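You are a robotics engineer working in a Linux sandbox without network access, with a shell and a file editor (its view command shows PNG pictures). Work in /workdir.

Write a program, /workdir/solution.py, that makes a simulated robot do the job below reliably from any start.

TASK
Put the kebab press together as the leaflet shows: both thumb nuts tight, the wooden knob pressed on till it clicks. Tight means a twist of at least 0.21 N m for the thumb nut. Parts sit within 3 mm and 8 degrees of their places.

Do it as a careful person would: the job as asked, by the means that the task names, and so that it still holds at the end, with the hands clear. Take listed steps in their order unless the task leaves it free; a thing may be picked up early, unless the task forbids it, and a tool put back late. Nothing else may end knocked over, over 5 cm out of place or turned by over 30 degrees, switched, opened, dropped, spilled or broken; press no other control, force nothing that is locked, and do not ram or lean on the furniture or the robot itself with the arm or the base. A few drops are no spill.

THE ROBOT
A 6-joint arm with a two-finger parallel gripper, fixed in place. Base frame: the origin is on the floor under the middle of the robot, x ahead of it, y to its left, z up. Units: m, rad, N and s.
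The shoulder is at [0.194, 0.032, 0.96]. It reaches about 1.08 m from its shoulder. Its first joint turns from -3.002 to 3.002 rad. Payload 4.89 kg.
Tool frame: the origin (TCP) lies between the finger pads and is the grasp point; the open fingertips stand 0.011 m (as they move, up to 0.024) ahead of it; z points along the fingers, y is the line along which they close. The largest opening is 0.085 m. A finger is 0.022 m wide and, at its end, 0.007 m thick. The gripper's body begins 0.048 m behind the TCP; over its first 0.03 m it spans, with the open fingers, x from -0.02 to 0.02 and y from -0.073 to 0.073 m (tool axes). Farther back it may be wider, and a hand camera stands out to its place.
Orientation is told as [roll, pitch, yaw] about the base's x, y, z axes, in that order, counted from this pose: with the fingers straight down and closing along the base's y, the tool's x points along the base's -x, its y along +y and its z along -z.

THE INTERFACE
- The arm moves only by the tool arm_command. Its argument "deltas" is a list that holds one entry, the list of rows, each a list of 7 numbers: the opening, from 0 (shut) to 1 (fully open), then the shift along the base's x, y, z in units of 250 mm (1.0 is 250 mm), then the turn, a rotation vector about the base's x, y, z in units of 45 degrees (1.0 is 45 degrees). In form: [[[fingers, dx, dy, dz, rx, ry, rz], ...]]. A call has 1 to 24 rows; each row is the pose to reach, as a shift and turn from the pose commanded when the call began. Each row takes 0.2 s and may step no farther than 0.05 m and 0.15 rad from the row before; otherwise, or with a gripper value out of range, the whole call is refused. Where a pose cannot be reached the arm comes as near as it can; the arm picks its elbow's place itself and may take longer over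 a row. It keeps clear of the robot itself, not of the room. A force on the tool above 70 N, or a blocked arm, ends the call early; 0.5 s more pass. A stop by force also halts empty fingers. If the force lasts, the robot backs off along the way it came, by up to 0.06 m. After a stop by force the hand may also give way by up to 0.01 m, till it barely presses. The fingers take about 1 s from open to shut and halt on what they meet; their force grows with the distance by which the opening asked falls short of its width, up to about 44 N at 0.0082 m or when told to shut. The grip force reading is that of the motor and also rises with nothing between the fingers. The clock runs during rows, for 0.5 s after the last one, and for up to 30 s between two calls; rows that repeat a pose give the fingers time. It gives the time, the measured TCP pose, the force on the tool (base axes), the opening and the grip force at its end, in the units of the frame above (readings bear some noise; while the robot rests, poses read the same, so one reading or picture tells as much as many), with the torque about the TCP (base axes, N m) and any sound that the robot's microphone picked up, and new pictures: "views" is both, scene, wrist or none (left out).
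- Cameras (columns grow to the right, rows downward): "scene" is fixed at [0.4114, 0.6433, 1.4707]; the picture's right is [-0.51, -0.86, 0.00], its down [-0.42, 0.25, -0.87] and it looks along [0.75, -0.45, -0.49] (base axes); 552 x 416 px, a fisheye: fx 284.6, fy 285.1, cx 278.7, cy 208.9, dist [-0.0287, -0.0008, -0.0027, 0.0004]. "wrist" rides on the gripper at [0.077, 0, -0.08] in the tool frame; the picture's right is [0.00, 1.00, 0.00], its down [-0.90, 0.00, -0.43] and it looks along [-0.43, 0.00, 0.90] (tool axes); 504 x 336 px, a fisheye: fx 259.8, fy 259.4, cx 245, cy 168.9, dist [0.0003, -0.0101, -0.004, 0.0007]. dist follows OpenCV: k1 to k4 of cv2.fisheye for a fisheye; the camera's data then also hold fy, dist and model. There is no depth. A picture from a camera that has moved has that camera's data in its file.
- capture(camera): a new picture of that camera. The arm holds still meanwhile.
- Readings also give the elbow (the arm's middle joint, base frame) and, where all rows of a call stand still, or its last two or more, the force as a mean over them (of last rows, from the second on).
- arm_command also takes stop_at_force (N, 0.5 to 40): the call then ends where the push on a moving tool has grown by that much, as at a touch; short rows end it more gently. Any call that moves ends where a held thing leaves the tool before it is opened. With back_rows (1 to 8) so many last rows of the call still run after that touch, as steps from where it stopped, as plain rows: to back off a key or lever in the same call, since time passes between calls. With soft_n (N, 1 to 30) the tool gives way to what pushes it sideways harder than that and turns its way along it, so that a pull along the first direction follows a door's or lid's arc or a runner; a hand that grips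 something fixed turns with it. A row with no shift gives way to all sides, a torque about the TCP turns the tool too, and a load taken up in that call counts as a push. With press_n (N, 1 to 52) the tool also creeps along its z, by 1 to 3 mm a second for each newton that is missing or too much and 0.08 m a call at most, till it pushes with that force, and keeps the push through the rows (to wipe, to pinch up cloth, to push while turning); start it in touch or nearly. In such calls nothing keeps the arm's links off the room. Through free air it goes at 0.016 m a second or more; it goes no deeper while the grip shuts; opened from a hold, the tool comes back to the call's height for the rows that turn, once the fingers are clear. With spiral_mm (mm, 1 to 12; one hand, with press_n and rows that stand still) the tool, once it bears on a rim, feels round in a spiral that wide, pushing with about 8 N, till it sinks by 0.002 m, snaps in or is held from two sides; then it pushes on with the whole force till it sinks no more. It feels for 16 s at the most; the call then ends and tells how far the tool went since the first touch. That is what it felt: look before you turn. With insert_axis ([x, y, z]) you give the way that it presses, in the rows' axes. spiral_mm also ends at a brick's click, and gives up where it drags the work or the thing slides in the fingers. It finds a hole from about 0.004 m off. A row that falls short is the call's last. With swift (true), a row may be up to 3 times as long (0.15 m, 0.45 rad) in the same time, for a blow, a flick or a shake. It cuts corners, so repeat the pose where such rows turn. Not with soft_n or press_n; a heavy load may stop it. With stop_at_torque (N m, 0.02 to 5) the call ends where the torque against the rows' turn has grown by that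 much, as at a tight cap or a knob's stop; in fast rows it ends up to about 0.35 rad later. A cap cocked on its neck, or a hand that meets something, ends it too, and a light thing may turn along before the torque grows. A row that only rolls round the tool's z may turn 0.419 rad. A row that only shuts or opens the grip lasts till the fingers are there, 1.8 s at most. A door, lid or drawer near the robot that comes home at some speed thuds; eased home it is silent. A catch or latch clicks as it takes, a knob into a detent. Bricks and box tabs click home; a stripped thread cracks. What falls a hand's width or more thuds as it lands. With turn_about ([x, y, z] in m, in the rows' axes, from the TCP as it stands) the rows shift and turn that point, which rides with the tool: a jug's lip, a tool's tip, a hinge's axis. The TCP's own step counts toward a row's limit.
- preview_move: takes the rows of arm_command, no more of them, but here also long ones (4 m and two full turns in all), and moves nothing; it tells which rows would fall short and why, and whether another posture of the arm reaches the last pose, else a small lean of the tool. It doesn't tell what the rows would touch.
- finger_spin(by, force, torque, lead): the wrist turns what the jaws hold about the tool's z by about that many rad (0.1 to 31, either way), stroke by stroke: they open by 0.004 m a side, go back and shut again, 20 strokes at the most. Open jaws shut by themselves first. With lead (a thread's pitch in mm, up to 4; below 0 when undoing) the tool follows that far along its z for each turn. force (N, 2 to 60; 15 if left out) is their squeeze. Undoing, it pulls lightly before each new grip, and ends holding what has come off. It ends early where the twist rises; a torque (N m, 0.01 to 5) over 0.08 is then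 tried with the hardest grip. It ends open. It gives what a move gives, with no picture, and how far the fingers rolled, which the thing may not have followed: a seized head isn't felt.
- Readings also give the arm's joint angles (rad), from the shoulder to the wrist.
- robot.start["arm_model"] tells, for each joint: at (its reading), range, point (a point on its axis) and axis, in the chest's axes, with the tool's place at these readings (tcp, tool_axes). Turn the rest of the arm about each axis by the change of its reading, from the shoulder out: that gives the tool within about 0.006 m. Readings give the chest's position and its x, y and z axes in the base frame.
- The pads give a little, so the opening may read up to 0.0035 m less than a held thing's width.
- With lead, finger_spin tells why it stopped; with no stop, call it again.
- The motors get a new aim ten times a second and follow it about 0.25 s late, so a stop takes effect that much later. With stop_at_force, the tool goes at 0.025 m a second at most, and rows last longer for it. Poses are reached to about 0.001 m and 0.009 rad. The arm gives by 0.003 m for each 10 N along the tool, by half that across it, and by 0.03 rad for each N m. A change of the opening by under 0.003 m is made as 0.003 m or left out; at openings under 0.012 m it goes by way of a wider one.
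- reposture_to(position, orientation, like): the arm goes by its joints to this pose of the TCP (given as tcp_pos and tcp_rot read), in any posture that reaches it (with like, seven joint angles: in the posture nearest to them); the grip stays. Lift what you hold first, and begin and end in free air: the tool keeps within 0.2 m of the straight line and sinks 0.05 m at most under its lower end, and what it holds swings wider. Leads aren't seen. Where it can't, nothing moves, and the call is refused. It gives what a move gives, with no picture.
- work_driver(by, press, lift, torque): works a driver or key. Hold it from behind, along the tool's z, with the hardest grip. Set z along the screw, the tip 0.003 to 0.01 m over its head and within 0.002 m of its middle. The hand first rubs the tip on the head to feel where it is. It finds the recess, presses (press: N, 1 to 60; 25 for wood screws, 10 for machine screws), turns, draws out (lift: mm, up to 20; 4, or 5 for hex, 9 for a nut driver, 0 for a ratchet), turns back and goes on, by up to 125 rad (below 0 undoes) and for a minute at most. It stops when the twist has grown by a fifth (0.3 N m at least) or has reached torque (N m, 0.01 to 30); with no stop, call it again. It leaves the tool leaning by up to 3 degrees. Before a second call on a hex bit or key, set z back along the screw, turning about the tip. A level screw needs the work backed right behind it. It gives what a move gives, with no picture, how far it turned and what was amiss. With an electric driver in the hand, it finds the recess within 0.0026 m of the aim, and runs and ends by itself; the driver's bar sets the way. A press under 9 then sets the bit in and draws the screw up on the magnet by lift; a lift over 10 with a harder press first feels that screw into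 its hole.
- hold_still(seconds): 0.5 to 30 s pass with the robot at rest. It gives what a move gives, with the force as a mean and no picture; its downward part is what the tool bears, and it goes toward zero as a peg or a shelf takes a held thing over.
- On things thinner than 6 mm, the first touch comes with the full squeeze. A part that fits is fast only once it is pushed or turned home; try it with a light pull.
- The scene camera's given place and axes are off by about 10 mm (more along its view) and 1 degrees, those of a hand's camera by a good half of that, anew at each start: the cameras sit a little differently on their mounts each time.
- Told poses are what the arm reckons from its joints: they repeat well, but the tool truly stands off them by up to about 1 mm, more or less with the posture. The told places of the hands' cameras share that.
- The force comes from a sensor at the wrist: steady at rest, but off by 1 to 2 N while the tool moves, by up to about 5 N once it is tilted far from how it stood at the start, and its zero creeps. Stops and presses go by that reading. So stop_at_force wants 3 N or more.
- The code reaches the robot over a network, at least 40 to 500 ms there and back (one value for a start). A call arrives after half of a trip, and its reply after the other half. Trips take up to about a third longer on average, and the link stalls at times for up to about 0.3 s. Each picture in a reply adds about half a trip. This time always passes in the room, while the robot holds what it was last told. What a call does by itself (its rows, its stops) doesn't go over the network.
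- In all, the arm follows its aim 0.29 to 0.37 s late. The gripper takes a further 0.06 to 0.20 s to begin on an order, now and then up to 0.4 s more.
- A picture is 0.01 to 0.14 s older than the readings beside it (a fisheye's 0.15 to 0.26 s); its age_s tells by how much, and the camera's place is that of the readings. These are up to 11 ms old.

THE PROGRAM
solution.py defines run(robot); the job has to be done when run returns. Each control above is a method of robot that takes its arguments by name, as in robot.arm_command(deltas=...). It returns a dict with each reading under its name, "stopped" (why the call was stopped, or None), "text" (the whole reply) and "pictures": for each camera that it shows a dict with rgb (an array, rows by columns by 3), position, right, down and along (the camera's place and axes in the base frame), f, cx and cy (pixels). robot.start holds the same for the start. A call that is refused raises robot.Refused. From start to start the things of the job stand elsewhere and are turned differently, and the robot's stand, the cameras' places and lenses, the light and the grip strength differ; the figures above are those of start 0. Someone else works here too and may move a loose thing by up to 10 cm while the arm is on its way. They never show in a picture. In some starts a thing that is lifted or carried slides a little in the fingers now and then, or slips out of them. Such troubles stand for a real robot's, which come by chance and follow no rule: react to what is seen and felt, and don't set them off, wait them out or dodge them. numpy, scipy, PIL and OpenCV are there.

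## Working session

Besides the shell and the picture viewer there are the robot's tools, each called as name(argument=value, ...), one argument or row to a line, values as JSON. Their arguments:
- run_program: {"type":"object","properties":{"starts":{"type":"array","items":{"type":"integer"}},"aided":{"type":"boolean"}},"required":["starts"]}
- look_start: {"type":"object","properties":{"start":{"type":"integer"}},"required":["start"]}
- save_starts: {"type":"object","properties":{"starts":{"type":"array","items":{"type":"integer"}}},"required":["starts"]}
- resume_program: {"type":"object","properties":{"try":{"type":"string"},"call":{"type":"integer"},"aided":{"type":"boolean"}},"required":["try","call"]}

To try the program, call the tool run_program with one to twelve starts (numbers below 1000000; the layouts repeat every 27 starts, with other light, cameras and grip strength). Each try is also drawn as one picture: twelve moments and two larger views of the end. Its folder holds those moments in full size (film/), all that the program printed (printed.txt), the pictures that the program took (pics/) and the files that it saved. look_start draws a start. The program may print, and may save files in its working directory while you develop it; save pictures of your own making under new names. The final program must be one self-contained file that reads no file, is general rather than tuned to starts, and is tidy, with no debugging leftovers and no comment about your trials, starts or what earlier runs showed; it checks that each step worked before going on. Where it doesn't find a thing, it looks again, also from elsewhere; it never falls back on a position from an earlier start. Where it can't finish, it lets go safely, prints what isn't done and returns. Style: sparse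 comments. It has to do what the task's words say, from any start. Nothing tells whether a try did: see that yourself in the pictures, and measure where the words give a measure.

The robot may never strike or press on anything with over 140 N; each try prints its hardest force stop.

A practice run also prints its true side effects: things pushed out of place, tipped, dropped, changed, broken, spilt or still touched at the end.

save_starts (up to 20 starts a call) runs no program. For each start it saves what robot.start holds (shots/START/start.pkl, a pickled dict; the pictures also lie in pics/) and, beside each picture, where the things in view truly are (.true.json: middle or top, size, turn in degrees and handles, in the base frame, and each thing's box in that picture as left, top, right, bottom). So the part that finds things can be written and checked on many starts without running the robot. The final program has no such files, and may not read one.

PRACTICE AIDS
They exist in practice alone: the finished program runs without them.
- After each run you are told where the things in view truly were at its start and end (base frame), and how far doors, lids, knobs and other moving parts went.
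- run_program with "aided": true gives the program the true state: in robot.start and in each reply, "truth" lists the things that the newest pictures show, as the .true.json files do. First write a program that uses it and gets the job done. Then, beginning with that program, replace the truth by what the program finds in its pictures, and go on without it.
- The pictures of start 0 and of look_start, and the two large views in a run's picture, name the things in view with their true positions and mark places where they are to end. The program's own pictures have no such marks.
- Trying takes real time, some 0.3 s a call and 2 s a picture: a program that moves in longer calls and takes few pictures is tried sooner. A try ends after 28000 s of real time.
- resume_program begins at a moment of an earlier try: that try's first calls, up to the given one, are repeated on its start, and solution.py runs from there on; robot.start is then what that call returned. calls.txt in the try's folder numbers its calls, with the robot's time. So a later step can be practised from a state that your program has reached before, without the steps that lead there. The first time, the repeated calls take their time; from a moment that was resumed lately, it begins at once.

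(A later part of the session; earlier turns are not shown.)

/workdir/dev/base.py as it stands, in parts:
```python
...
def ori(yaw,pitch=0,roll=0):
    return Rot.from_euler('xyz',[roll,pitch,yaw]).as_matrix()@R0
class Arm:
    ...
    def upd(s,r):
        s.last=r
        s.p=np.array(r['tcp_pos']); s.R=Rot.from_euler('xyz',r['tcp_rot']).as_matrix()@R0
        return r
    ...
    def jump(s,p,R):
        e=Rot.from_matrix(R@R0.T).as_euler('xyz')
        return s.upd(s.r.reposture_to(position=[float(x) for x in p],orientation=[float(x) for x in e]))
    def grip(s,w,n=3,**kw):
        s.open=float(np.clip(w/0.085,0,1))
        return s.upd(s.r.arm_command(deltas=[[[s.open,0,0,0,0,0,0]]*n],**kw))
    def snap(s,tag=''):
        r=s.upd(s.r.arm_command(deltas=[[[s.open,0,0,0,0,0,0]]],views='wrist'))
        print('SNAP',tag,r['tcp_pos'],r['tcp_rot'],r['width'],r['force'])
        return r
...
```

View /workdir/tmp/m.png

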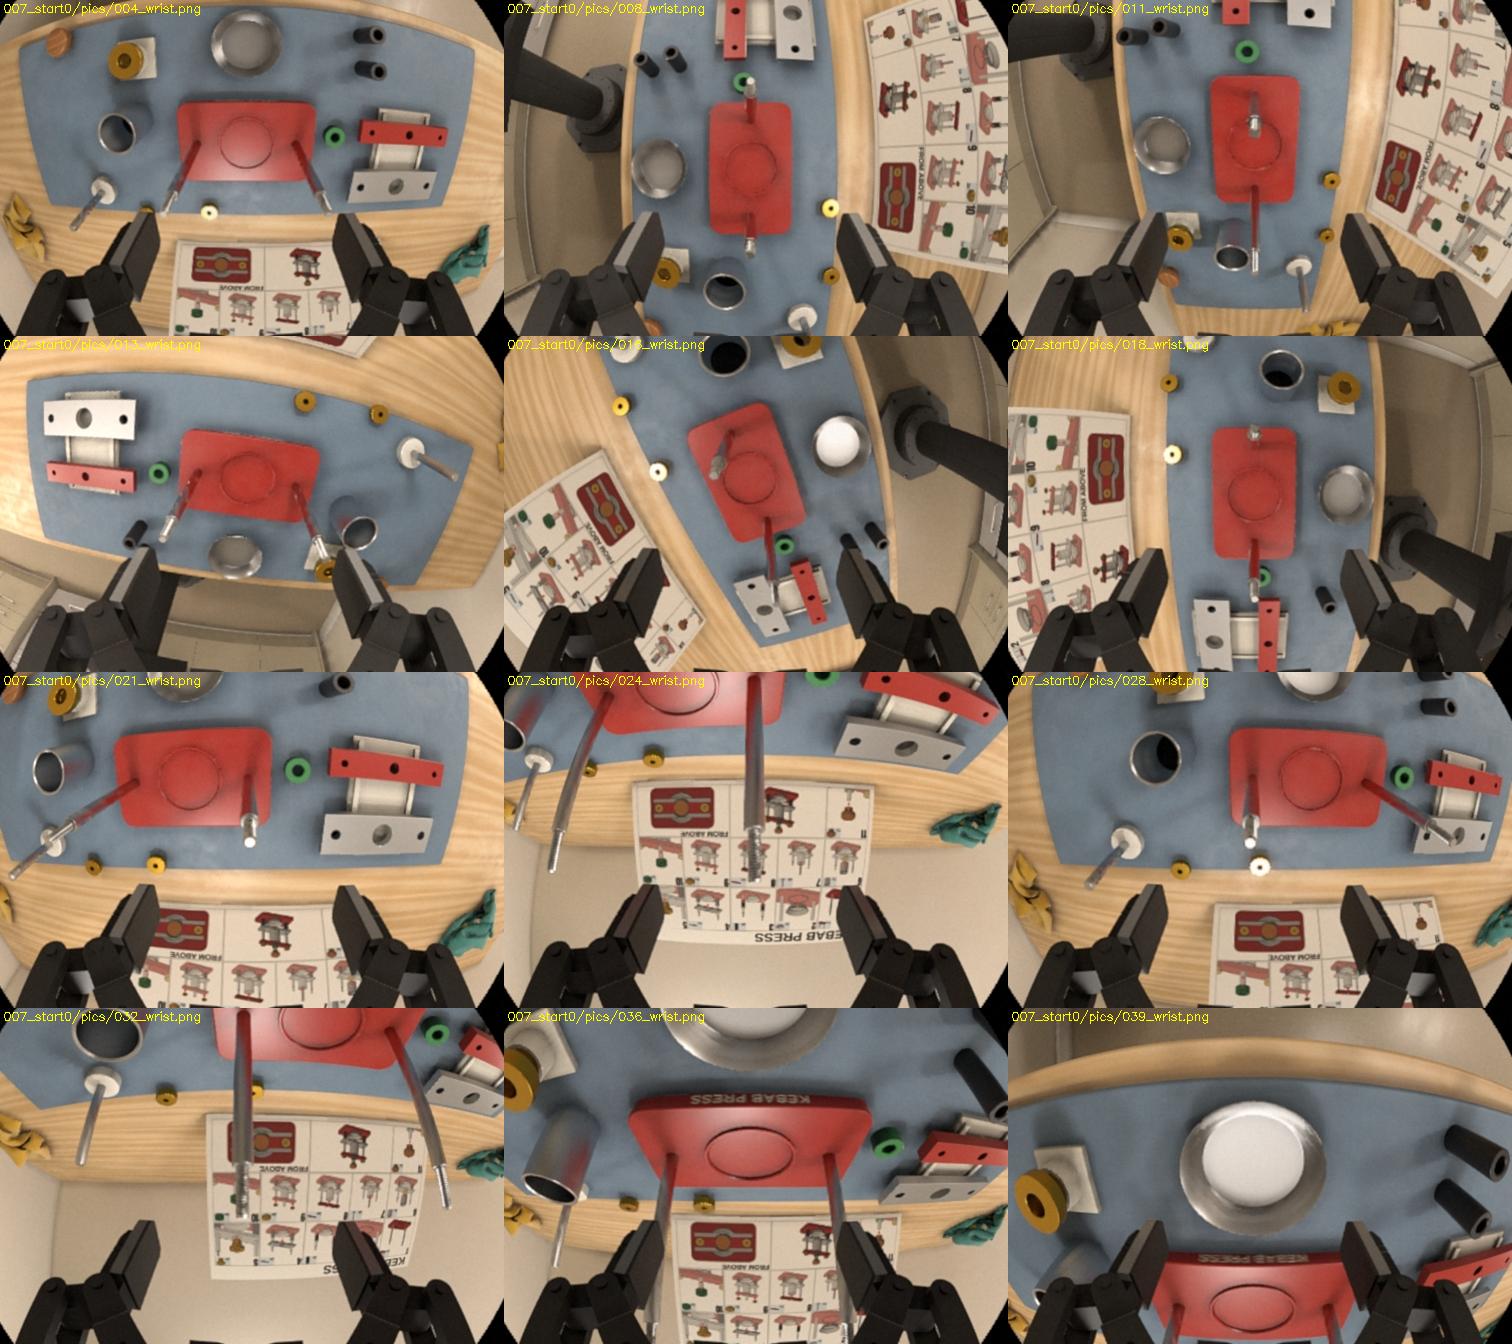

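View /workdir/tmp/m2.png

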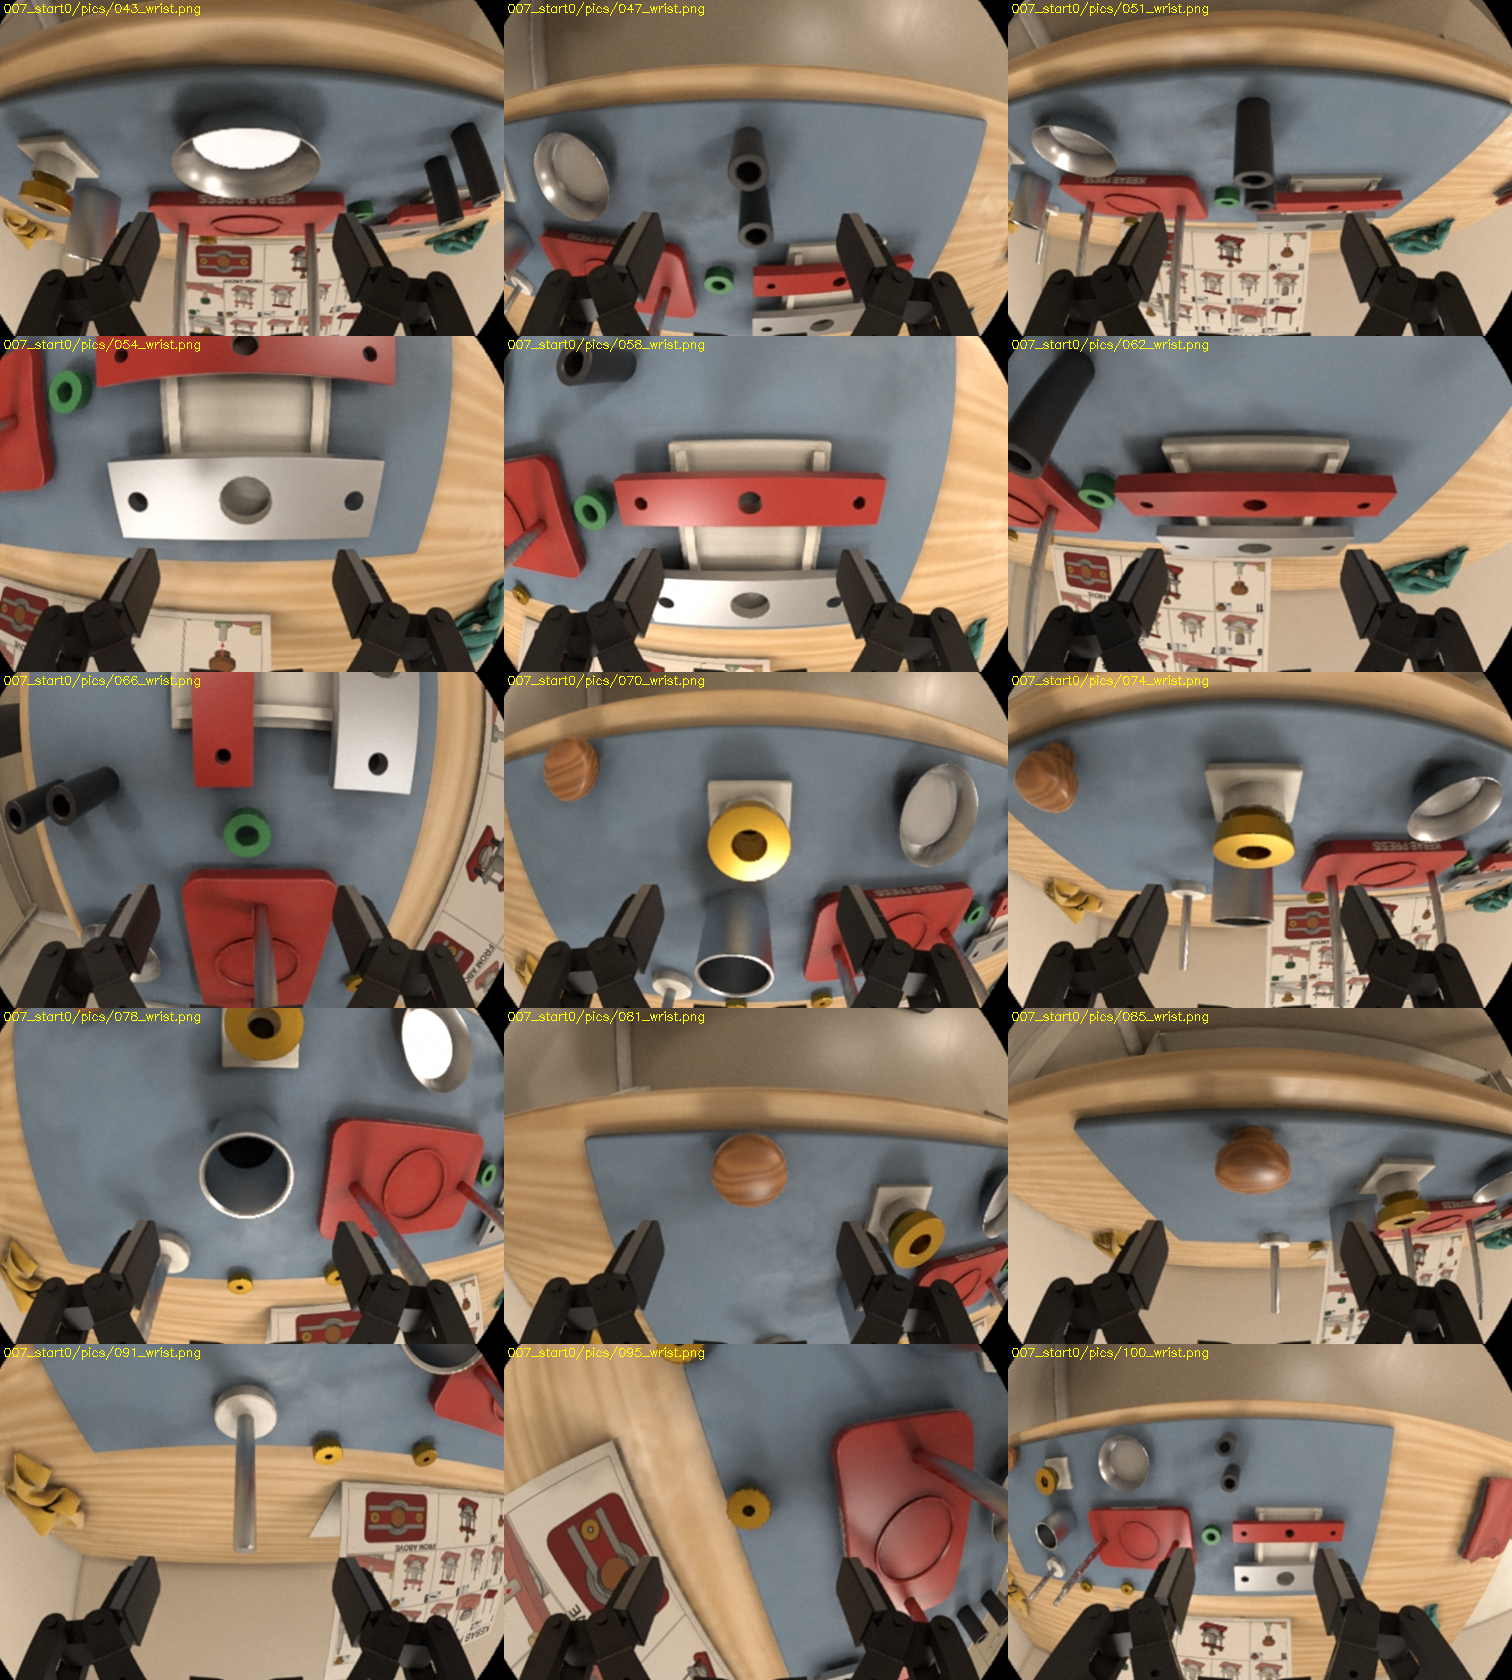

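```bash
cd /workdir; cat > dev/meas.py <<'EOF'
import numpy as np, cv2, json, glob
from scipy.spatial.transform import Rotation as Rot
from scipy.optimize import least_squares
from scipy import ndimage
class V:
    def __init__(s,f):
        j=json.load(open(f.replace('.png','.json'))); s.j=j; s.f=f
        s.bgr=cv2.imread(f)
        s.lab=cv2.GaussianBlur(s.bgr.astype(np.float32),(0,0),0.6)
        s.C0=np.array(j['position']); M=np.array([j['right'],j['down'],j['along']]).T
        u,_,vt=np.linalg.svd(M); s.M0=u@vt
    def pose(s,h):
        return s.C0+s.M0@h[:3], s.M0@Rot.from_rotvec(h[3:6]).as_matrix()
    def proj(s,P,h):
        C,M=s.pose(h); q=(P-C)@M; j=s.j
        r=np.hypot(q[...,0],q[...,1])+1e-12; t=np.arctan2(r,q[...,2]); k=j['dist']
        td=t*(1+k[0]*t**2+k[1]*t**4+k[2]*t**6+k[3]*t**8)
        sc=1+(h[6] if len(h)>6 else 0)
        d=h[7:9] if len(h)>8 else (0,0)
        return np.stack([j['cx']+d[0]+sc*j['f']*td*q[...,0]/r,j['cy']+d[1]+sc*j['fy']*td*q[...,1]/r],-1)
    def warp(s,o,ex,ey,n,m,res,h):
        u,v=np.meshgrid((np.arange(n)-n/2)*res,(np.arange(m)-m/2)*res)
        uv=s.proj(np.array(o)+u[...,None]*np.array(ex)+v[...,None]*np.array(ey),h).astype(np.float32)
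        return cv2.remap(s.bgr,uv[...,0],uv[...,1],cv2.INTER_CUBIC)
def circle(c,r,n=40):
    a=np.arange(n)*2*np.pi/n
    return np.array(c)+r*np.c_[np.cos(a),np.sin(a),0*a], np.c_[-np.sin(a),np.cos(a),0*a]
def rect(c,yaw,l,w,cut=0.002,n=16):
    e=np.array([np.cos(yaw),np.sin(yaw),0]); f=np.array([-e[1],e[0],0]); P=[];T=[]
    for s in (1,-1):
        t=np.linspace(-l/2+cut,l/2-cut,n); P.append(c+t[:,None]*e+s*w/2*f); T.append(np.tile(e,(n,1)))
        t=np.linspace(-w/2+cut,w/2-cut,n//2); P.append(c+t[:,None]*f+s*l/2*e); T.append(np.tile(f,(n//2,1)))
    return np.vstack(P),np.vstack(T)
def cat(L): return np.vstack([a for a,b in L]),np.vstack([b for a,b in L])
def search(v,P,T,h,rad):
    uv=v.proj(P,h); t=v.proj(P+1e-4*T,h)-uv; t/=np.linalg.norm(t,axis=1,keepdims=True)+1e-12
    n=np.c_[-t[:,1],t[:,0]]
    s=np.arange(-rad-1,rad+1.01,0.25)
    acc=0
    for o in (-1,0,1):
        q=(uv[:,None]+s[None,:,None]*n[:,None]+o*t[:,None]).astype(np.float32)
        acc=acc+cv2.remap(v.lab,q[...,0],q[...,1],cv2.INTER_CUBIC)/3
    g=np.linalg.norm(acc[:,4:]-acc[:,:-4],axis=2); s=s[2:-2]
    gw=g*np.exp(-0.5*(s/rad)**2)
    pk=np.zeros_like(g,bool); pk[:,1:-1]=(g[:,1:-1]>=g[:,:-2])&(g[:,1:-1]>=g[:,2:])
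    i=np.clip(np.argmax(gw*pk,1),1,len(s)-2); r=np.arange(len(i))
    a,b,c=g[r,i-1],g[r,i],g[r,i+1]
    off=s[i]+0.25*0.5*(a-c)/np.minimum(a-2*b+c,-1e-6)
    ok=(b>8)&pk[r,i]&(uv[:,0]>8)&(uv[:,0]<496)&(uv[:,1]>5)&(uv[:,1]<330)&~((uv[:,1]>208)&(np.abs(uv[:,0]-248)>80))
    return uv+off[:,None]*n,n,ok
def fit(views,model,x0,names,rads=(6,4,3,2,1.5,1.5),h0=None):
    x=dict(x0)
    def H(x): return np.array([x['h%d'%i] for i in range(9)])
    for rad in rads:
        obs=[]
        for v in views:
            m=model(x,v)
            obs.append(None if m is None else search(v,*m,H(x),rad))
        def res(p):
            y=dict(x); y.update(zip(names,p)); out=[]
            for v,o in zip(views,obs):
                if o is None: continue
                P,T=model(y,v); out.append((((v.proj(P,H(y))-o[0])*o[1]).sum(1))[o[2]])
            return np.concatenate(out)
        r=least_squares(res,[x[k] for k in names],loss='cauchy',f_scale=rad/5,x_scale='jac')
        x.update(zip(names,r.x))
    print('n',len(r.fun),'median abs',np.median(np.abs(r.fun)))
    return x
EOF
cat > dev/cal0.py <<'EOF'
from meas import *
fs=sorted(glob.glob('../runs/007_start0/pics/*wrist.png'))[1:]+sorted(glob.glob('../runs/004_start0/pics/*wrist.png'))[1:5]
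views=[V(f) for f in fs if not any(k in f for k in ('043','047','051','074','081','085','091','070','078','039','036'))]
x=dict(yx=.822,yy=-.041,yz=.778,ya=np.pi/2,yl=.18,yw=.058,yh=.015,yc=.032,yd=.14,bx=.727,by=-.042,bz=.78,ba=np.pi/2,bl=.18,bw=.034,bh=.009,bc=.015,bd=.14,sx=.753,sy=-.302,sz=.768,sa=np.pi/2,sl=.2,sw=.124,cx=.741,cy=-.169,cz=.768,co=.032,ci=.015)
x.update({'h%d'%i:0. for i in range(9)})
def model(x,v):
    L=[]
    for k in 'yb':
        c=np.array([x[k+'x'],x[k+'y'],x[k+'z']]); a=x[k+'a']; e=np.array([np.cos(a),np.sin(a),0])
        L+=[rect(c,a,x[k+'l'],x[k+'w']),circle(c,x[k+'c']/2,16),circle(c+e*x[k+'d']/2,x[k+'h']/2,12),circle(c-e*x[k+'d']/2,x[k+'h']/2,12)]
    L.append(rect(np.array([x['sx'],x['sy'],x['sz']]),x['sa'],x['sl'],x['sw'],0.02))
    c=[x['cx'],x['cy'],x['cz']]
    L+=[circle(c,x['co']/2,20),circle(c,x['ci']/2,12)]
    return cat(L)
x=fit(views,model,x,['h%d'%i for i in range(6)],rads=(10,8,6,4))
x=fit(views,model,x,[k for k in x if k not in('h6','h7','h8')],rads=(4,3,2,1.5,1.5))
print({k:round(float(v),5) for k,v in x.items()})
json.dump(x,open('cal0.json','w'))
x=fit(views,model,x,list(x),rads=(1.5,1.5))
print({k:round(float(v),5) for k,v in x.items()})
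EOF
cd dev; time python3 cal0.py
```

```text
n 4778 median abs 0.6519492810842069
n 4706 median abs 0.22666921141212787
{'yx': 0.82338, 'yy': -0.04224, 'yz': 0.77827, 'ya': 1.57536, 'yl': 0.1802, 'yw': 0.05791, 'yh': 0.01235, 'yc': 0.03189, 'yd': 0.14404, 'bx': 0.72851, 'by': -0.04255, 'bz': 0.78009, 'ba': 1.57554, 'bl': 0.17942, 'bw': 0.03378, 'bh': 0.0076, 'bc': 0.01346, 'bd': 0.14392, 'sx': 0.75437, 'sy': -0.30228, 'sz': 0.76997, 'sa': 1.5744, 'sl': 0.19904, 'sw': 0.12276, 'cx': 0.74304, 'cy': -0.16934, 'cz': 0.76772, 'co': 0.03135, 'ci': 0.01438, 'h0': -0.00021, 'h1': 0.00214, 'h2': -0.00285, 'h3': -0.0016, 'h4': -0.00223, 'h5': -0.00472, 'h6': 0.0, 'h7': 0.0, 'h8': 0.0}
n 4705 median abs 0.2128115260807543
{'yx': 0.82325, 'yy': -0.04197, 'yz': 0.77817, 'ya': 1.57571, 'yl': 0.18042, 'yw': 0.05794, 'yh': 0.01239, 'yc': 0.03193, 'yd': 0.14423, 'bx': 0.72837, 'by': -0.0423, 'bz': 0.78001, 'ba': 1.57603, 'bl': 0.17974, 'bw': 0.03384, 'bh': 0.00768, 'bc': 0.01356, 'bd': 0.14408, 'sx': 0.75441, 'sy': -0.30237, 'sz': 0.76975, 'sa': 1.57454, 'sl': 0.19943, 'sw': 0.1229, 'cx': 0.74303, 'cy': -0.16921, 'cz': 0.76755, 'co': 0.03136, 'ci': 0.01439, 'h0': -4e-05, 'h1': 0.00187, 'h2': -0.00163, 'h3': 0.00308, 'h4': 0.00053, 'h5': -0.00531, 'h6': -0.00327, 'h7': 0.7604, 'h8': -1.27284}
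real	0m30.784s
user	0m37.988s
sys	0m0.195s
```

```bash
cd /workdir/dev; cat > side.py <<'EOF'
from meas import *
x=json.load(open('cal0.json')); h=np.array([x['h%d'%i] for i in range(9)])
D='../runs/007_start0/pics/%03d_wrist.png'
def side(k,c,z0,z1,w,res):
    v=V(D%k); C,_=v.pose(h); d=np.array([c[0]-C[0],c[1]-C[1],0]); el=np.degrees(np.arctan2(C[2]-(z0+z1)/2,np.linalg.norm(d))); d/=np.linalg.norm(d)
    ex=np.array([d[1],-d[0],0]); n=int(w/res); m=int((z1-z0)/res)
    im=v.warp([c[0],c[1],(z0+z1)/2],ex,[0,0,-1],n,m,res,h)
    im=(255*(im/255.)**0.8).astype(np.uint8)
    for z in np.arange(np.ceil(z0*100),z1*100)/100:
        r=int(round(((z0+z1)/2-z)/res+m/2)); cv2.line(im,(0,r),(12,r),(0,255,255),1); cv2.line(im,(n//2-2,r),(n//2+2,r),(0,255,255),1); cv2.putText(im,'%d'%round(z*1000),(14,r+4),0,0.35,(0,255,255),1)
    for t in np.arange(-5,6)*0.01: cv2.line(im,(int(n/2+t/res),0),(int(n/2+t/res),10),(0,255,255),1)
    cv2.putText(im,'el %d'%el,(n-60,m-5),0,0.4,(0,255,255),1)
    return im
ims=[side(24,(0.7544,-0.2303),0.89,0.96,0.05,0.00014),side(91,(0.8443,-0.5595),0.82,0.89,0.05,0.00014),side(91,(0.8443,-0.5595),0.73,0.80,0.07,0.00014),side(85,(0.574,-0.5955),0.735,0.805,0.06,0.00014),
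side(74,(0.624,-0.4625),0.745,0.815,0.07,0.00014),side(43,(0.612,-0.302),0.73,0.80,0.10,0.00014),side(91,(0.878,-0.363),0.73,0.80,0.06,0.00014)]
a=np.hstack(ims[:4]); b=np.hstack(ims[4:]); w=max(a.shape[1],b.shape[1])
cv2.imwrite('../tmp/m.png',np.vstack([np.pad(i,((0,0),(0,w-i.shape[1]),(0,0))) for i in (a,b)]))
EOF
python3 side.py
```

```text
Traceback (most recent call last):
  File "/workdir/dev/side.py", line 16, in <module>
    a=np.hstack(ims[:4]); b=np.hstack(ims[4:]); w=max(a.shape[1],b.shape[1])
ValueError: all the input array dimensions except for the concatenation axis must match exactly, but along dimension 0, the array at index 0 has size 499 and the array at index 1 has size 500
```

View /workdir/tmp/m.png

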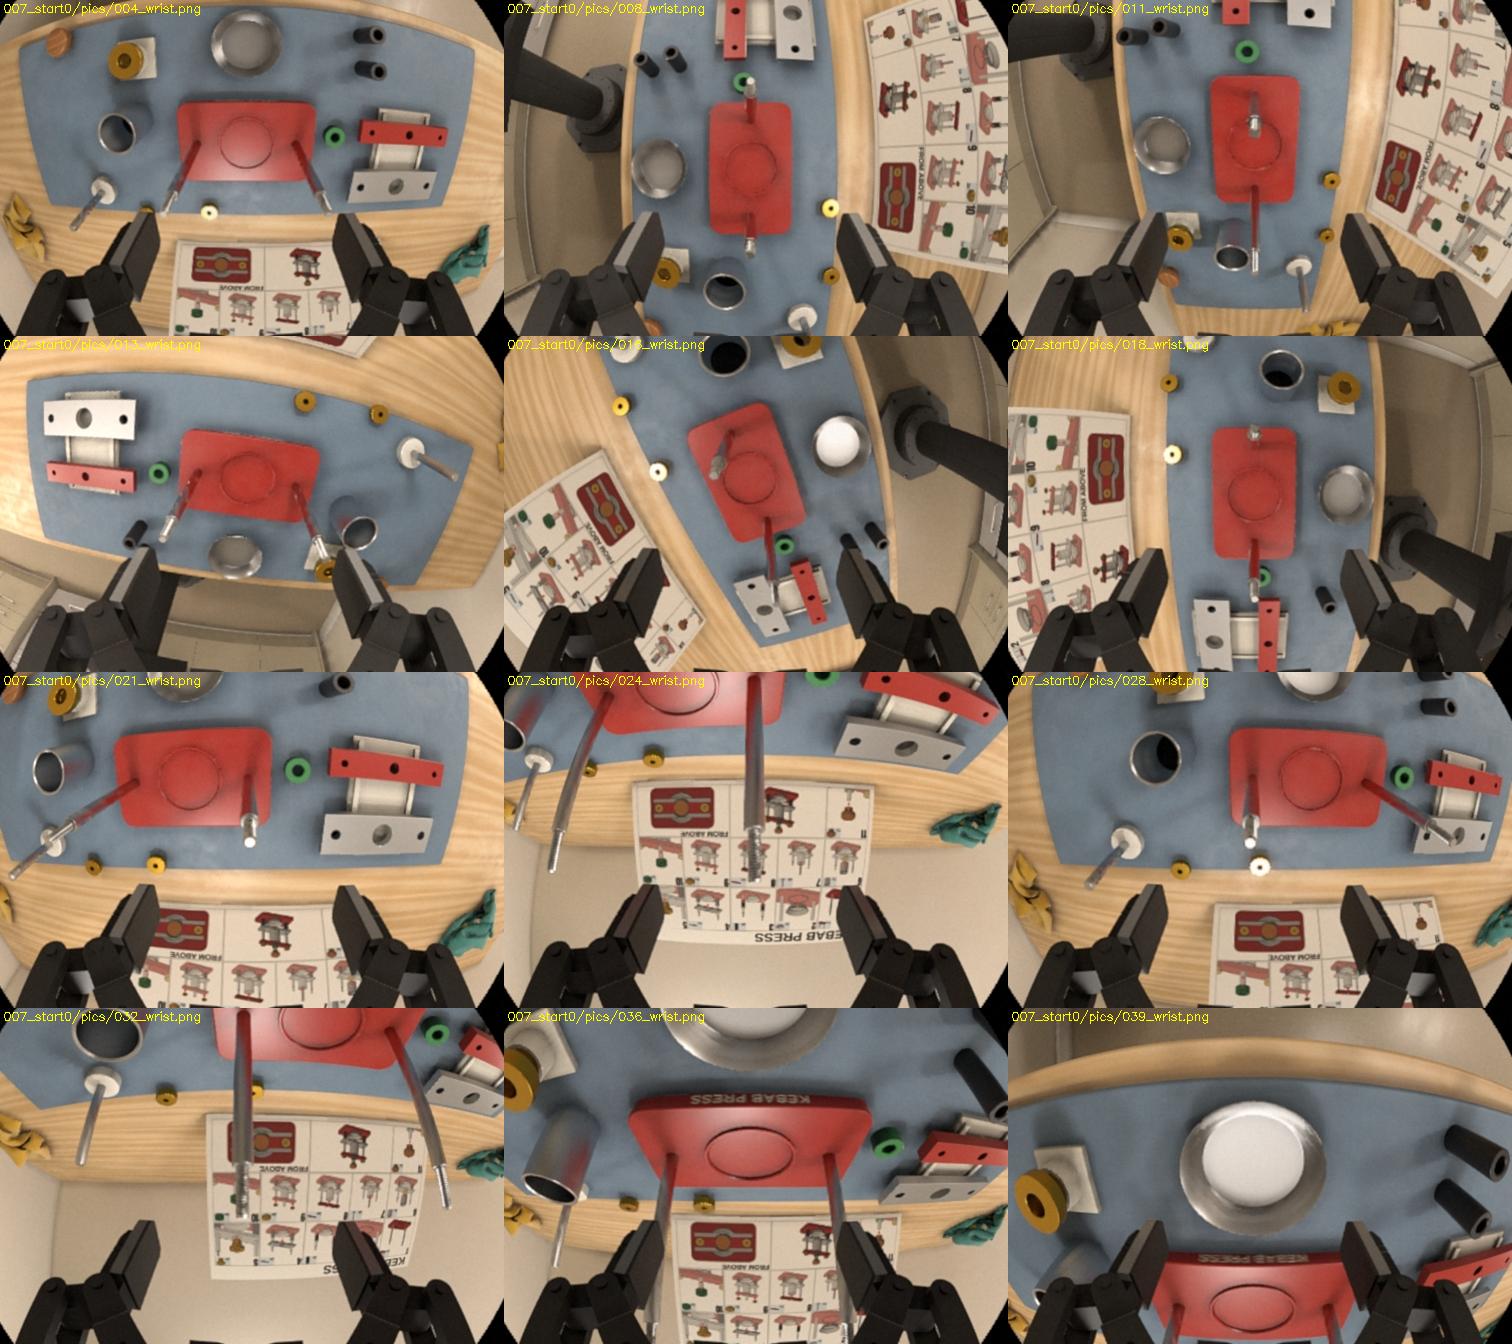

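```bash
cd /workdir/dev; sed -i 's/n=int(w\/res); m=int((z1-z0)\/res)/n=round(w\/res); m=round((z1-z0)\/res)/' side.py; python3 side.py && echo ok
```

```text
ok
```

View /workdir/tmp/m.png

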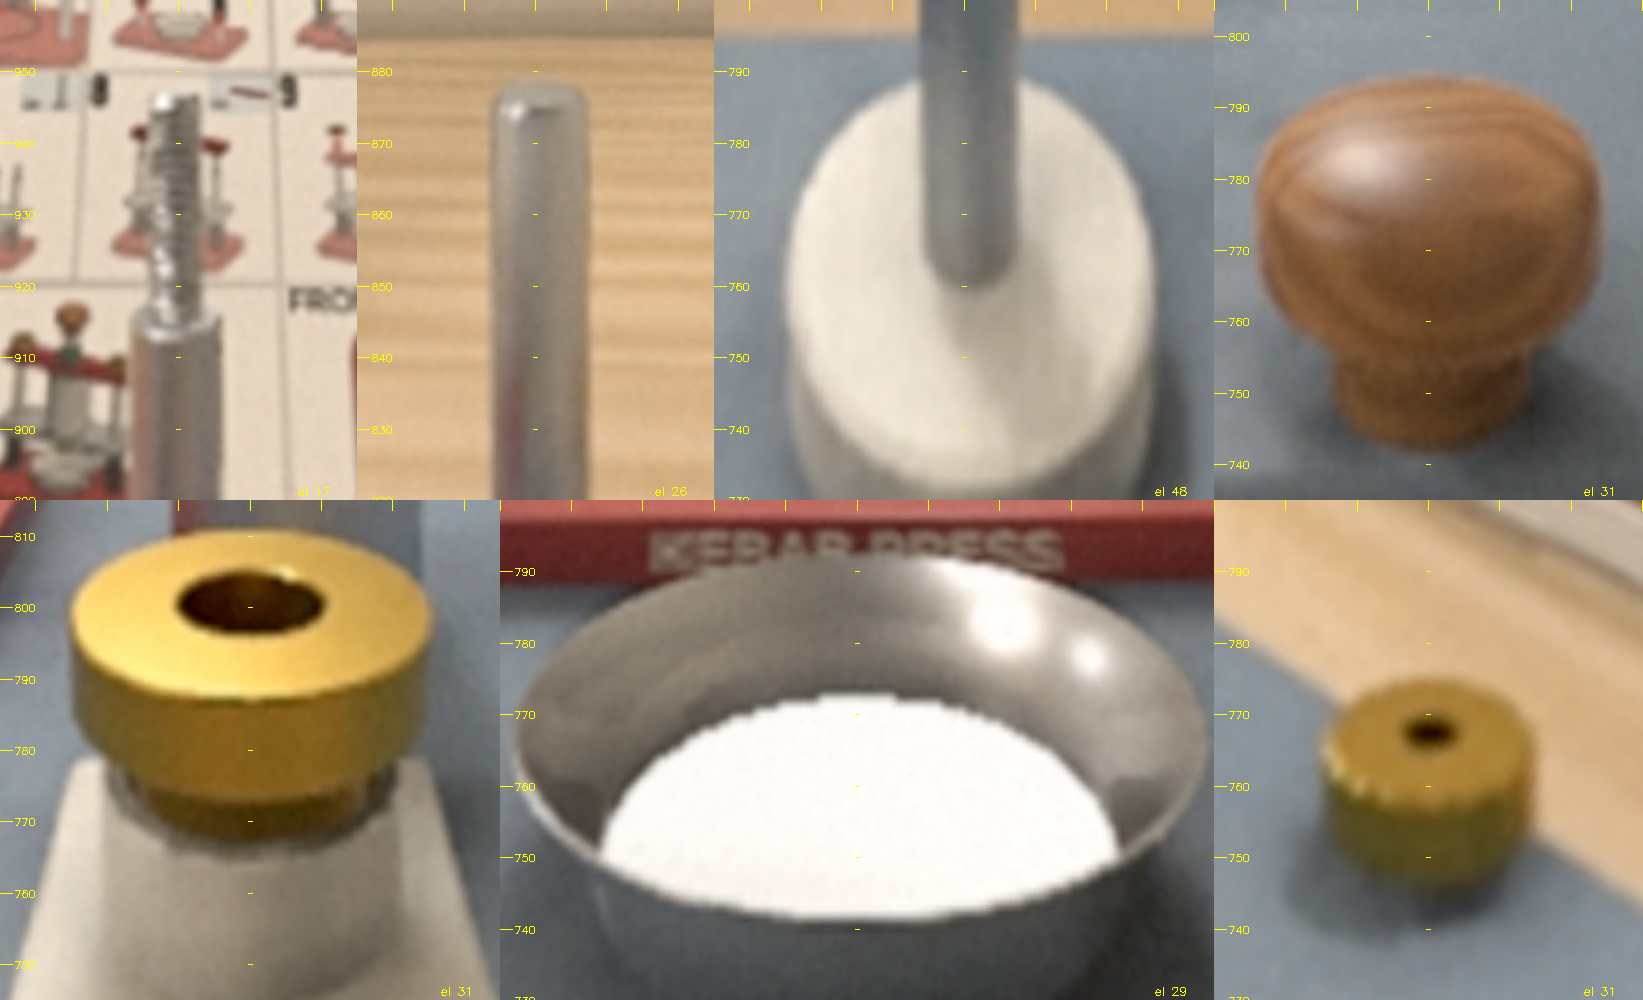

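```bash
cd /workdir/dev; cat > m2.py <<'EOF'
from meas import *
x0=json.load(open('cal0.json')); H={k:v for k,v in x0.items() if k[0]=='h'}
D='../runs/007_start0/pics/%03d_wrist.png'
def sil(c,r,z0,z1,C,n=10):
    d=C[:2]-np.array(c[:2]); a=np.arctan2(d[1],d[0]); b=np.arccos(min(1,r/np.linalg.norm(d))); L=[]
    for s in (1,-1):
        z=np.linspace(z0,z1,n); L.append((np.c_[0*z+c[0]+r*np.cos(a+s*b),0*z+c[1]+r*np.sin(a+s*b),z],np.tile([0,0,1.],(n,1))))
    return cat(L)
def go(name,ks,x,circ,sils=(),free=None):
    x=dict(x,**H); views=[V(D%k) for k in ks]; h=np.array([x['h%d'%i] for i in range(9)])
    def model(x,v):
        L=[circle([x['x'],x['y'],x[z]],x[d]/2) for d,z in circ]
        L+=[sil([x['x'],x['y']],x[d]/2,z0,z1,v.pose(h)[0]) for d,z0,z1 in sils]
        return cat(L)
    x=fit(views,model,x,free or [k for k in x if k[0]!='h'],rads=(3,2,1.5,1.5,1.2))
    print(name,{k:round(float(v),4) for k,v in x.items() if k[0]!='h'})
go('dish',[39,43,4,8,16,18],dict(x=.6123,y=-.3023,z=.775,d=.09,z2=.754,d2=.068),[('d','z'),('d2','z2')])
go('sp1',[47,51,4,66,58],dict(x=.5863,y=-.1363,z=.81,d=.025,d2=.014),[('d','z'),('d2','z')],[('d',.76,.805)])
go('sp2',[47,4,66,58],dict(x=.6353,y=-.1313,z=.81,d=.025,d2=.014),[('d','z'),('d2','z')])
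go('nozzle',[70,74,4,81],dict(x=.6243,y=-.4623,z=.80,d=.05,d2=.02),[('d','z'),('d2','z')])
go('barrel',[78,70,28,4,8,18],dict(x=.7183,y=-.4733,z=.827,d=.058,d2=.051),[('d','z'),('d2','z')])
go('piston',[91,4,28,13,11],dict(x=.8443,y=-.5593,z=.764,d=.05,d2=.013),[('d','z')],[('d2',.79,.87)])
go('nut1',[95,91,28,8,16],dict(x=.8783,y=-.3633,z=.768,d=.03,d2=.008),[('d','z'),('d2','z')])
go('nut2',[91,28,8,16,78],dict(x=.8873,y=-.4793,z=.768,d=.03,d2=.008),[('d','z'),('d2','z')])
go('knob',[81,4,70],dict(x=.5743,y=-.5953,z=.776,d=.048),[('d','z')])
go('ring',[21,28,36,4,8,11,95,78],dict(x=.7543,y=-.3023,z=.772,d=.076),[('d','z')])
go('post1',[24,21,28,32,36,4],dict(x=.7542,y=-.2303,d=.012,d2=.007),[],[('d',.80,.91),('d2',.92,.943)])
go('post2',[24,21,28,32,36,4],dict(x=.7546,y=-.3743,d=.012,d2=.007),[],[('d',.80,.91),('d2',.92,.943)])
h=np.array([x0['h%d'%i] for i in range(9)])
ims=[V(D%k).warp([.7544,-.3023,.772],[0,1,0],[1,0,0],500,500,0.0002,h) for k in (36,95,21)]
ims2=[V(D%k).warp(c,[0,1,0],[1,0,0],500,500,r,h) for k,c,r in ((39,[.6123,-.3023,.775],0.0002),(95,[.8783,-.3633,.768],0.0001),(58,[.7285,-.0425,.78],0.0004))]
cv2.imwrite('../tmp/m.png',np.vstack([np.hstack(ims),np.hstack(ims2)]))
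EOF
python3 m2.py | grep -v median
```

```text
dish {'x': 0.6121, 'y': -0.3031, 'z': 0.7748, 'd': 0.0913, 'z2': 0.7545, 'd2': 0.0689}
sp1 {'x': 0.587, 'y': -0.1365, 'z': 0.8095, 'd': 0.0244, 'd2': 0.0132}
sp2 {'x': 0.6356, 'y': -0.1312, 'z': 0.8092, 'd': 0.0249, 'd2': 0.0137}
nozzle {'x': 0.6241, 'y': -0.4625, 'z': 0.8008, 'd': 0.0493, 'd2': 0.0207}
barrel {'x': 0.719, 'y': -0.4731, 'z': 0.826, 'd': 0.0584, 'd2': 0.0509}
piston {'x': 0.8444, 'y': -0.5602, 'z': 0.7671, 'd': 0.0505, 'd2': 0.0138}
nut1 {'x': 0.8785, 'y': -0.3641, 'z': 0.7679, 'd': 0.0285, 'd2': 0.0062}
nut2 {'x': 0.888, 'y': -0.4801, 'z': 0.7678, 'd': 0.0282, 'd2': 0.0066}
knob {'x': 0.5741, 'y': -0.5963, 'z': 0.7769, 'd': 0.0503}
ring {'x': 0.7549, 'y': -0.3025, 'z': 0.772, 'd': 0.0778}
post1 {'x': 0.753, 'y': -0.2304, 'd': 0.0121, 'd2': 0.0056}
post2 {'x': 0.7542, 'y': -0.374, 'd': 0.0125, 'd2': 0.0068}
```

View /workdir/tmp/m.png

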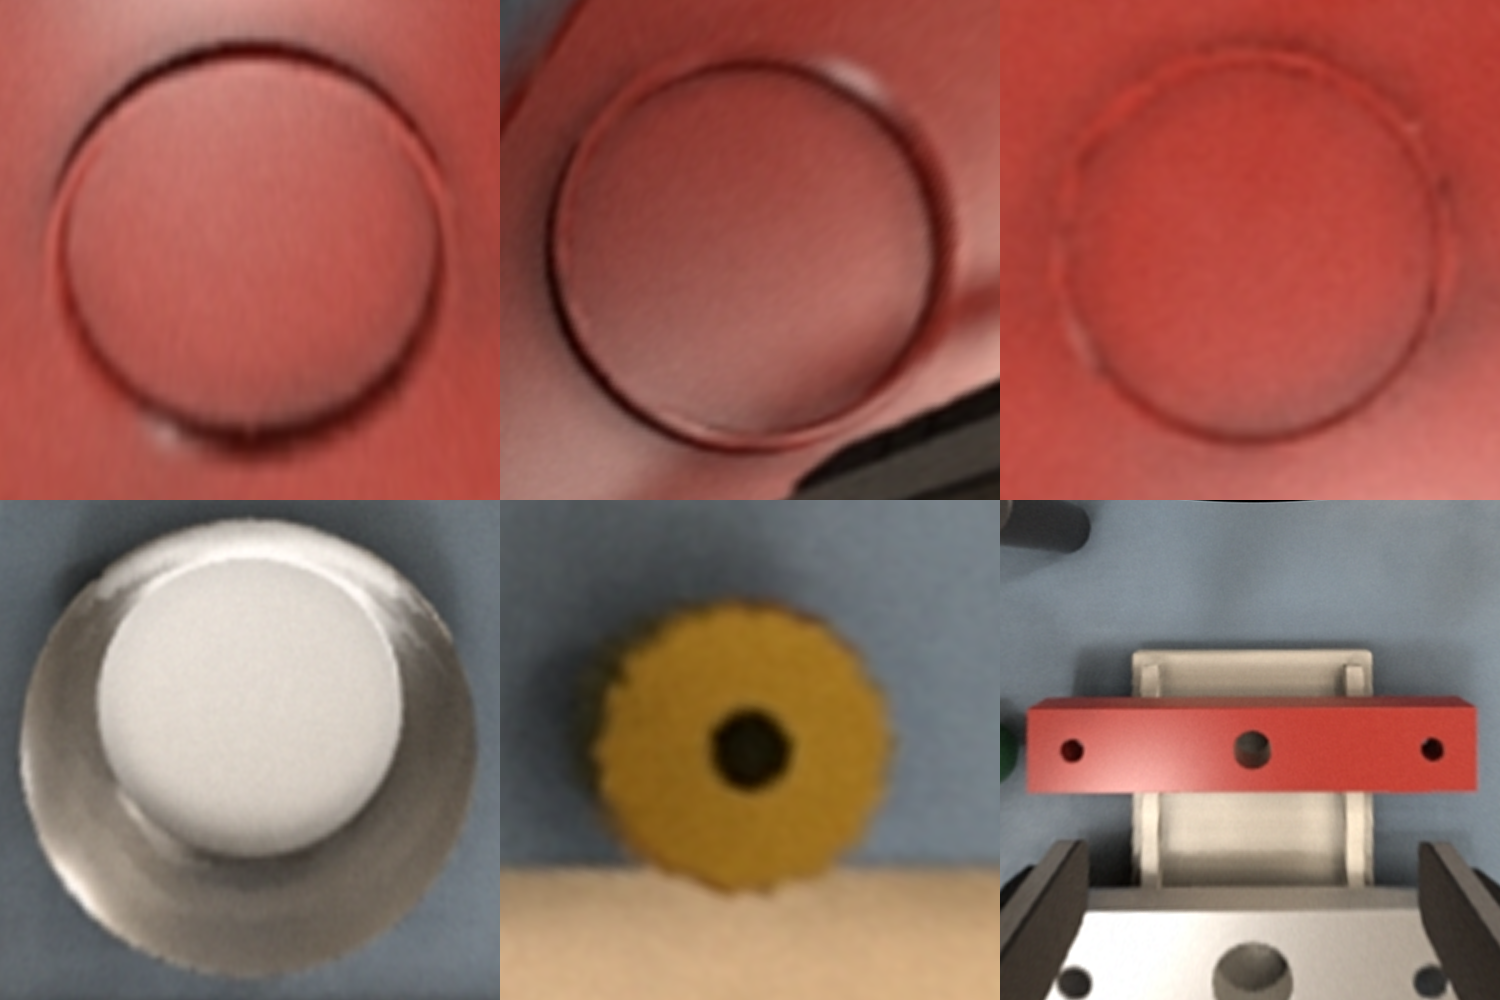

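```bash
cd /workdir; cat dev/base.py > solution.py; cat >> solution.py <<'EOF'
def tip(w): return 0.024-0.057*(1-np.sqrt(1-((w/2-0.0065)/0.057)**2))
def short(r): 
    t=r['text'].split('\n'); return ' | '.join(l for l in t if not l.startswith(('chest','elbow','joint')))
def run(robot):
    a=Arm(robot)
    a.jump([0.6,-0.3,1.05],ori(-np.pi/2))
    p0=a.p.copy()
    for k in range(6):
        r=a.upd(robot.arm_command(deltas=[[[1,0.0002/0.25,0,0,0,0,0]]*2])); print('step',np.round((a.p-p0)*1000,1),r['tcp_rot'])
    for k in range(4):
        r=a.upd(robot.arm_command(deltas=[[[1,0,0,0,0.002/0.785,0,0]]*2])); print('rstep',np.round((a.p-p0)*1000,1),r['tcp_rot'])
    def fine(p,R):
        a.go(p,R)
        for k in range(3):
            e=np.linalg.norm(a.p-p); w=Rot.from_matrix(R@a.R.T).magnitude()
            if e<0.0002 and w<0.002: break
            a.go(p,R,still=1)
        print('  fine',k,np.round((a.p-p)*1000,1),np.round(Rot.from_matrix(a.R@R.T).as_rotvec(),3))
    S=np.array([.7544,-.3023,0]); sa=1.5744; e=np.array([np.cos(sa),np.sin(sa),0]); Z=np.array([0,0,1.])
    def over(p,R,h=1.04):
        a.go([a.p[0],a.p[1],max(h,a.p[2])]); a.go([p[0],p[1],h],R)
    def pick(name,p,R,w,pre):
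        print('==',name)
        a.open=pre/0.085
        over(p,R); fine(p+0.04*Z,R); a.snap('pre'); r=a.go(p,R,stop_at_force=8); print(short(r))
        r=a.grip(0,6); print(short(r)); a.snap('grip')
        r=a.go(p+0.05*Z); print(short(r)); a.snap('lift')
    def put(p,R,hover,pre,h=1.04,f=6):
        over(p,R,h); fine(p+hover*Z,R); a.snap('hover')
        r=a.go(p,R,step=0.004,stop_at_force=f); print('PUT',np.round((a.p-p)*1000,1),short(r)); a.snap('in')
        r=a.grip(pre,5); print(short(r)); a.snap('rel')
        a.go(a.p+0.06*Z); a.snap('after')
    # dish
    t=np.radians(25.5); R=Rot.from_rotvec([0,-t,0]).as_matrix()@ori(-np.pi/2)
    off=np.array([-0.0385,0,0.009])-0.024*R[:,2]
    pick('dish',np.array([.6121,-.3030,.752])+off,R,0,0.018)
    put(S+[0,0,0.769]+off,R,0.02,0.018)
    for c,s in (([.587,-.1365],1),([.6356,-.1312],-1)):
        R=ori(np.pi/2 if s>0 else np.pi/2); R=ori(0) if s<0 else ori(-0.6)
        g=0.058-0.016+tip(0.025)
        pick('spacer',np.array([*c,0.752+g]),R,0.025,0.04)
        put(S+s*0.072*e+[0,0,0.902],R,0.946+0.006+g-0.902,0.04)
    R=ori(-np.pi/2+0.0045); g=tip(0.058)-0.002
    pick('yoke',np.array([.8234,-.0422,0.766+g]),R,0.058,0.075)
    put(S+[0,0,0.868+g],ori(-np.pi/2+0.0036),0.952-0.868,0.075)
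    R=ori(-0.7); g=0.029+tip(0.05)
    pick('nozzle',np.array([.6241,-.4625,0.760+g]),R,0.05,0.065)
    put(S+[0,0,0.811+g],R,0.036,0.06)
    g=0.075-0.028+tip(0.058)
    pick('barrel',np.array([.719,-.4731,0.752+g]),R,0.058,0.075)
    put(S+[0,0,0.839+g],R,0.02,0.07)
EOF
```

```text
(no output)
```

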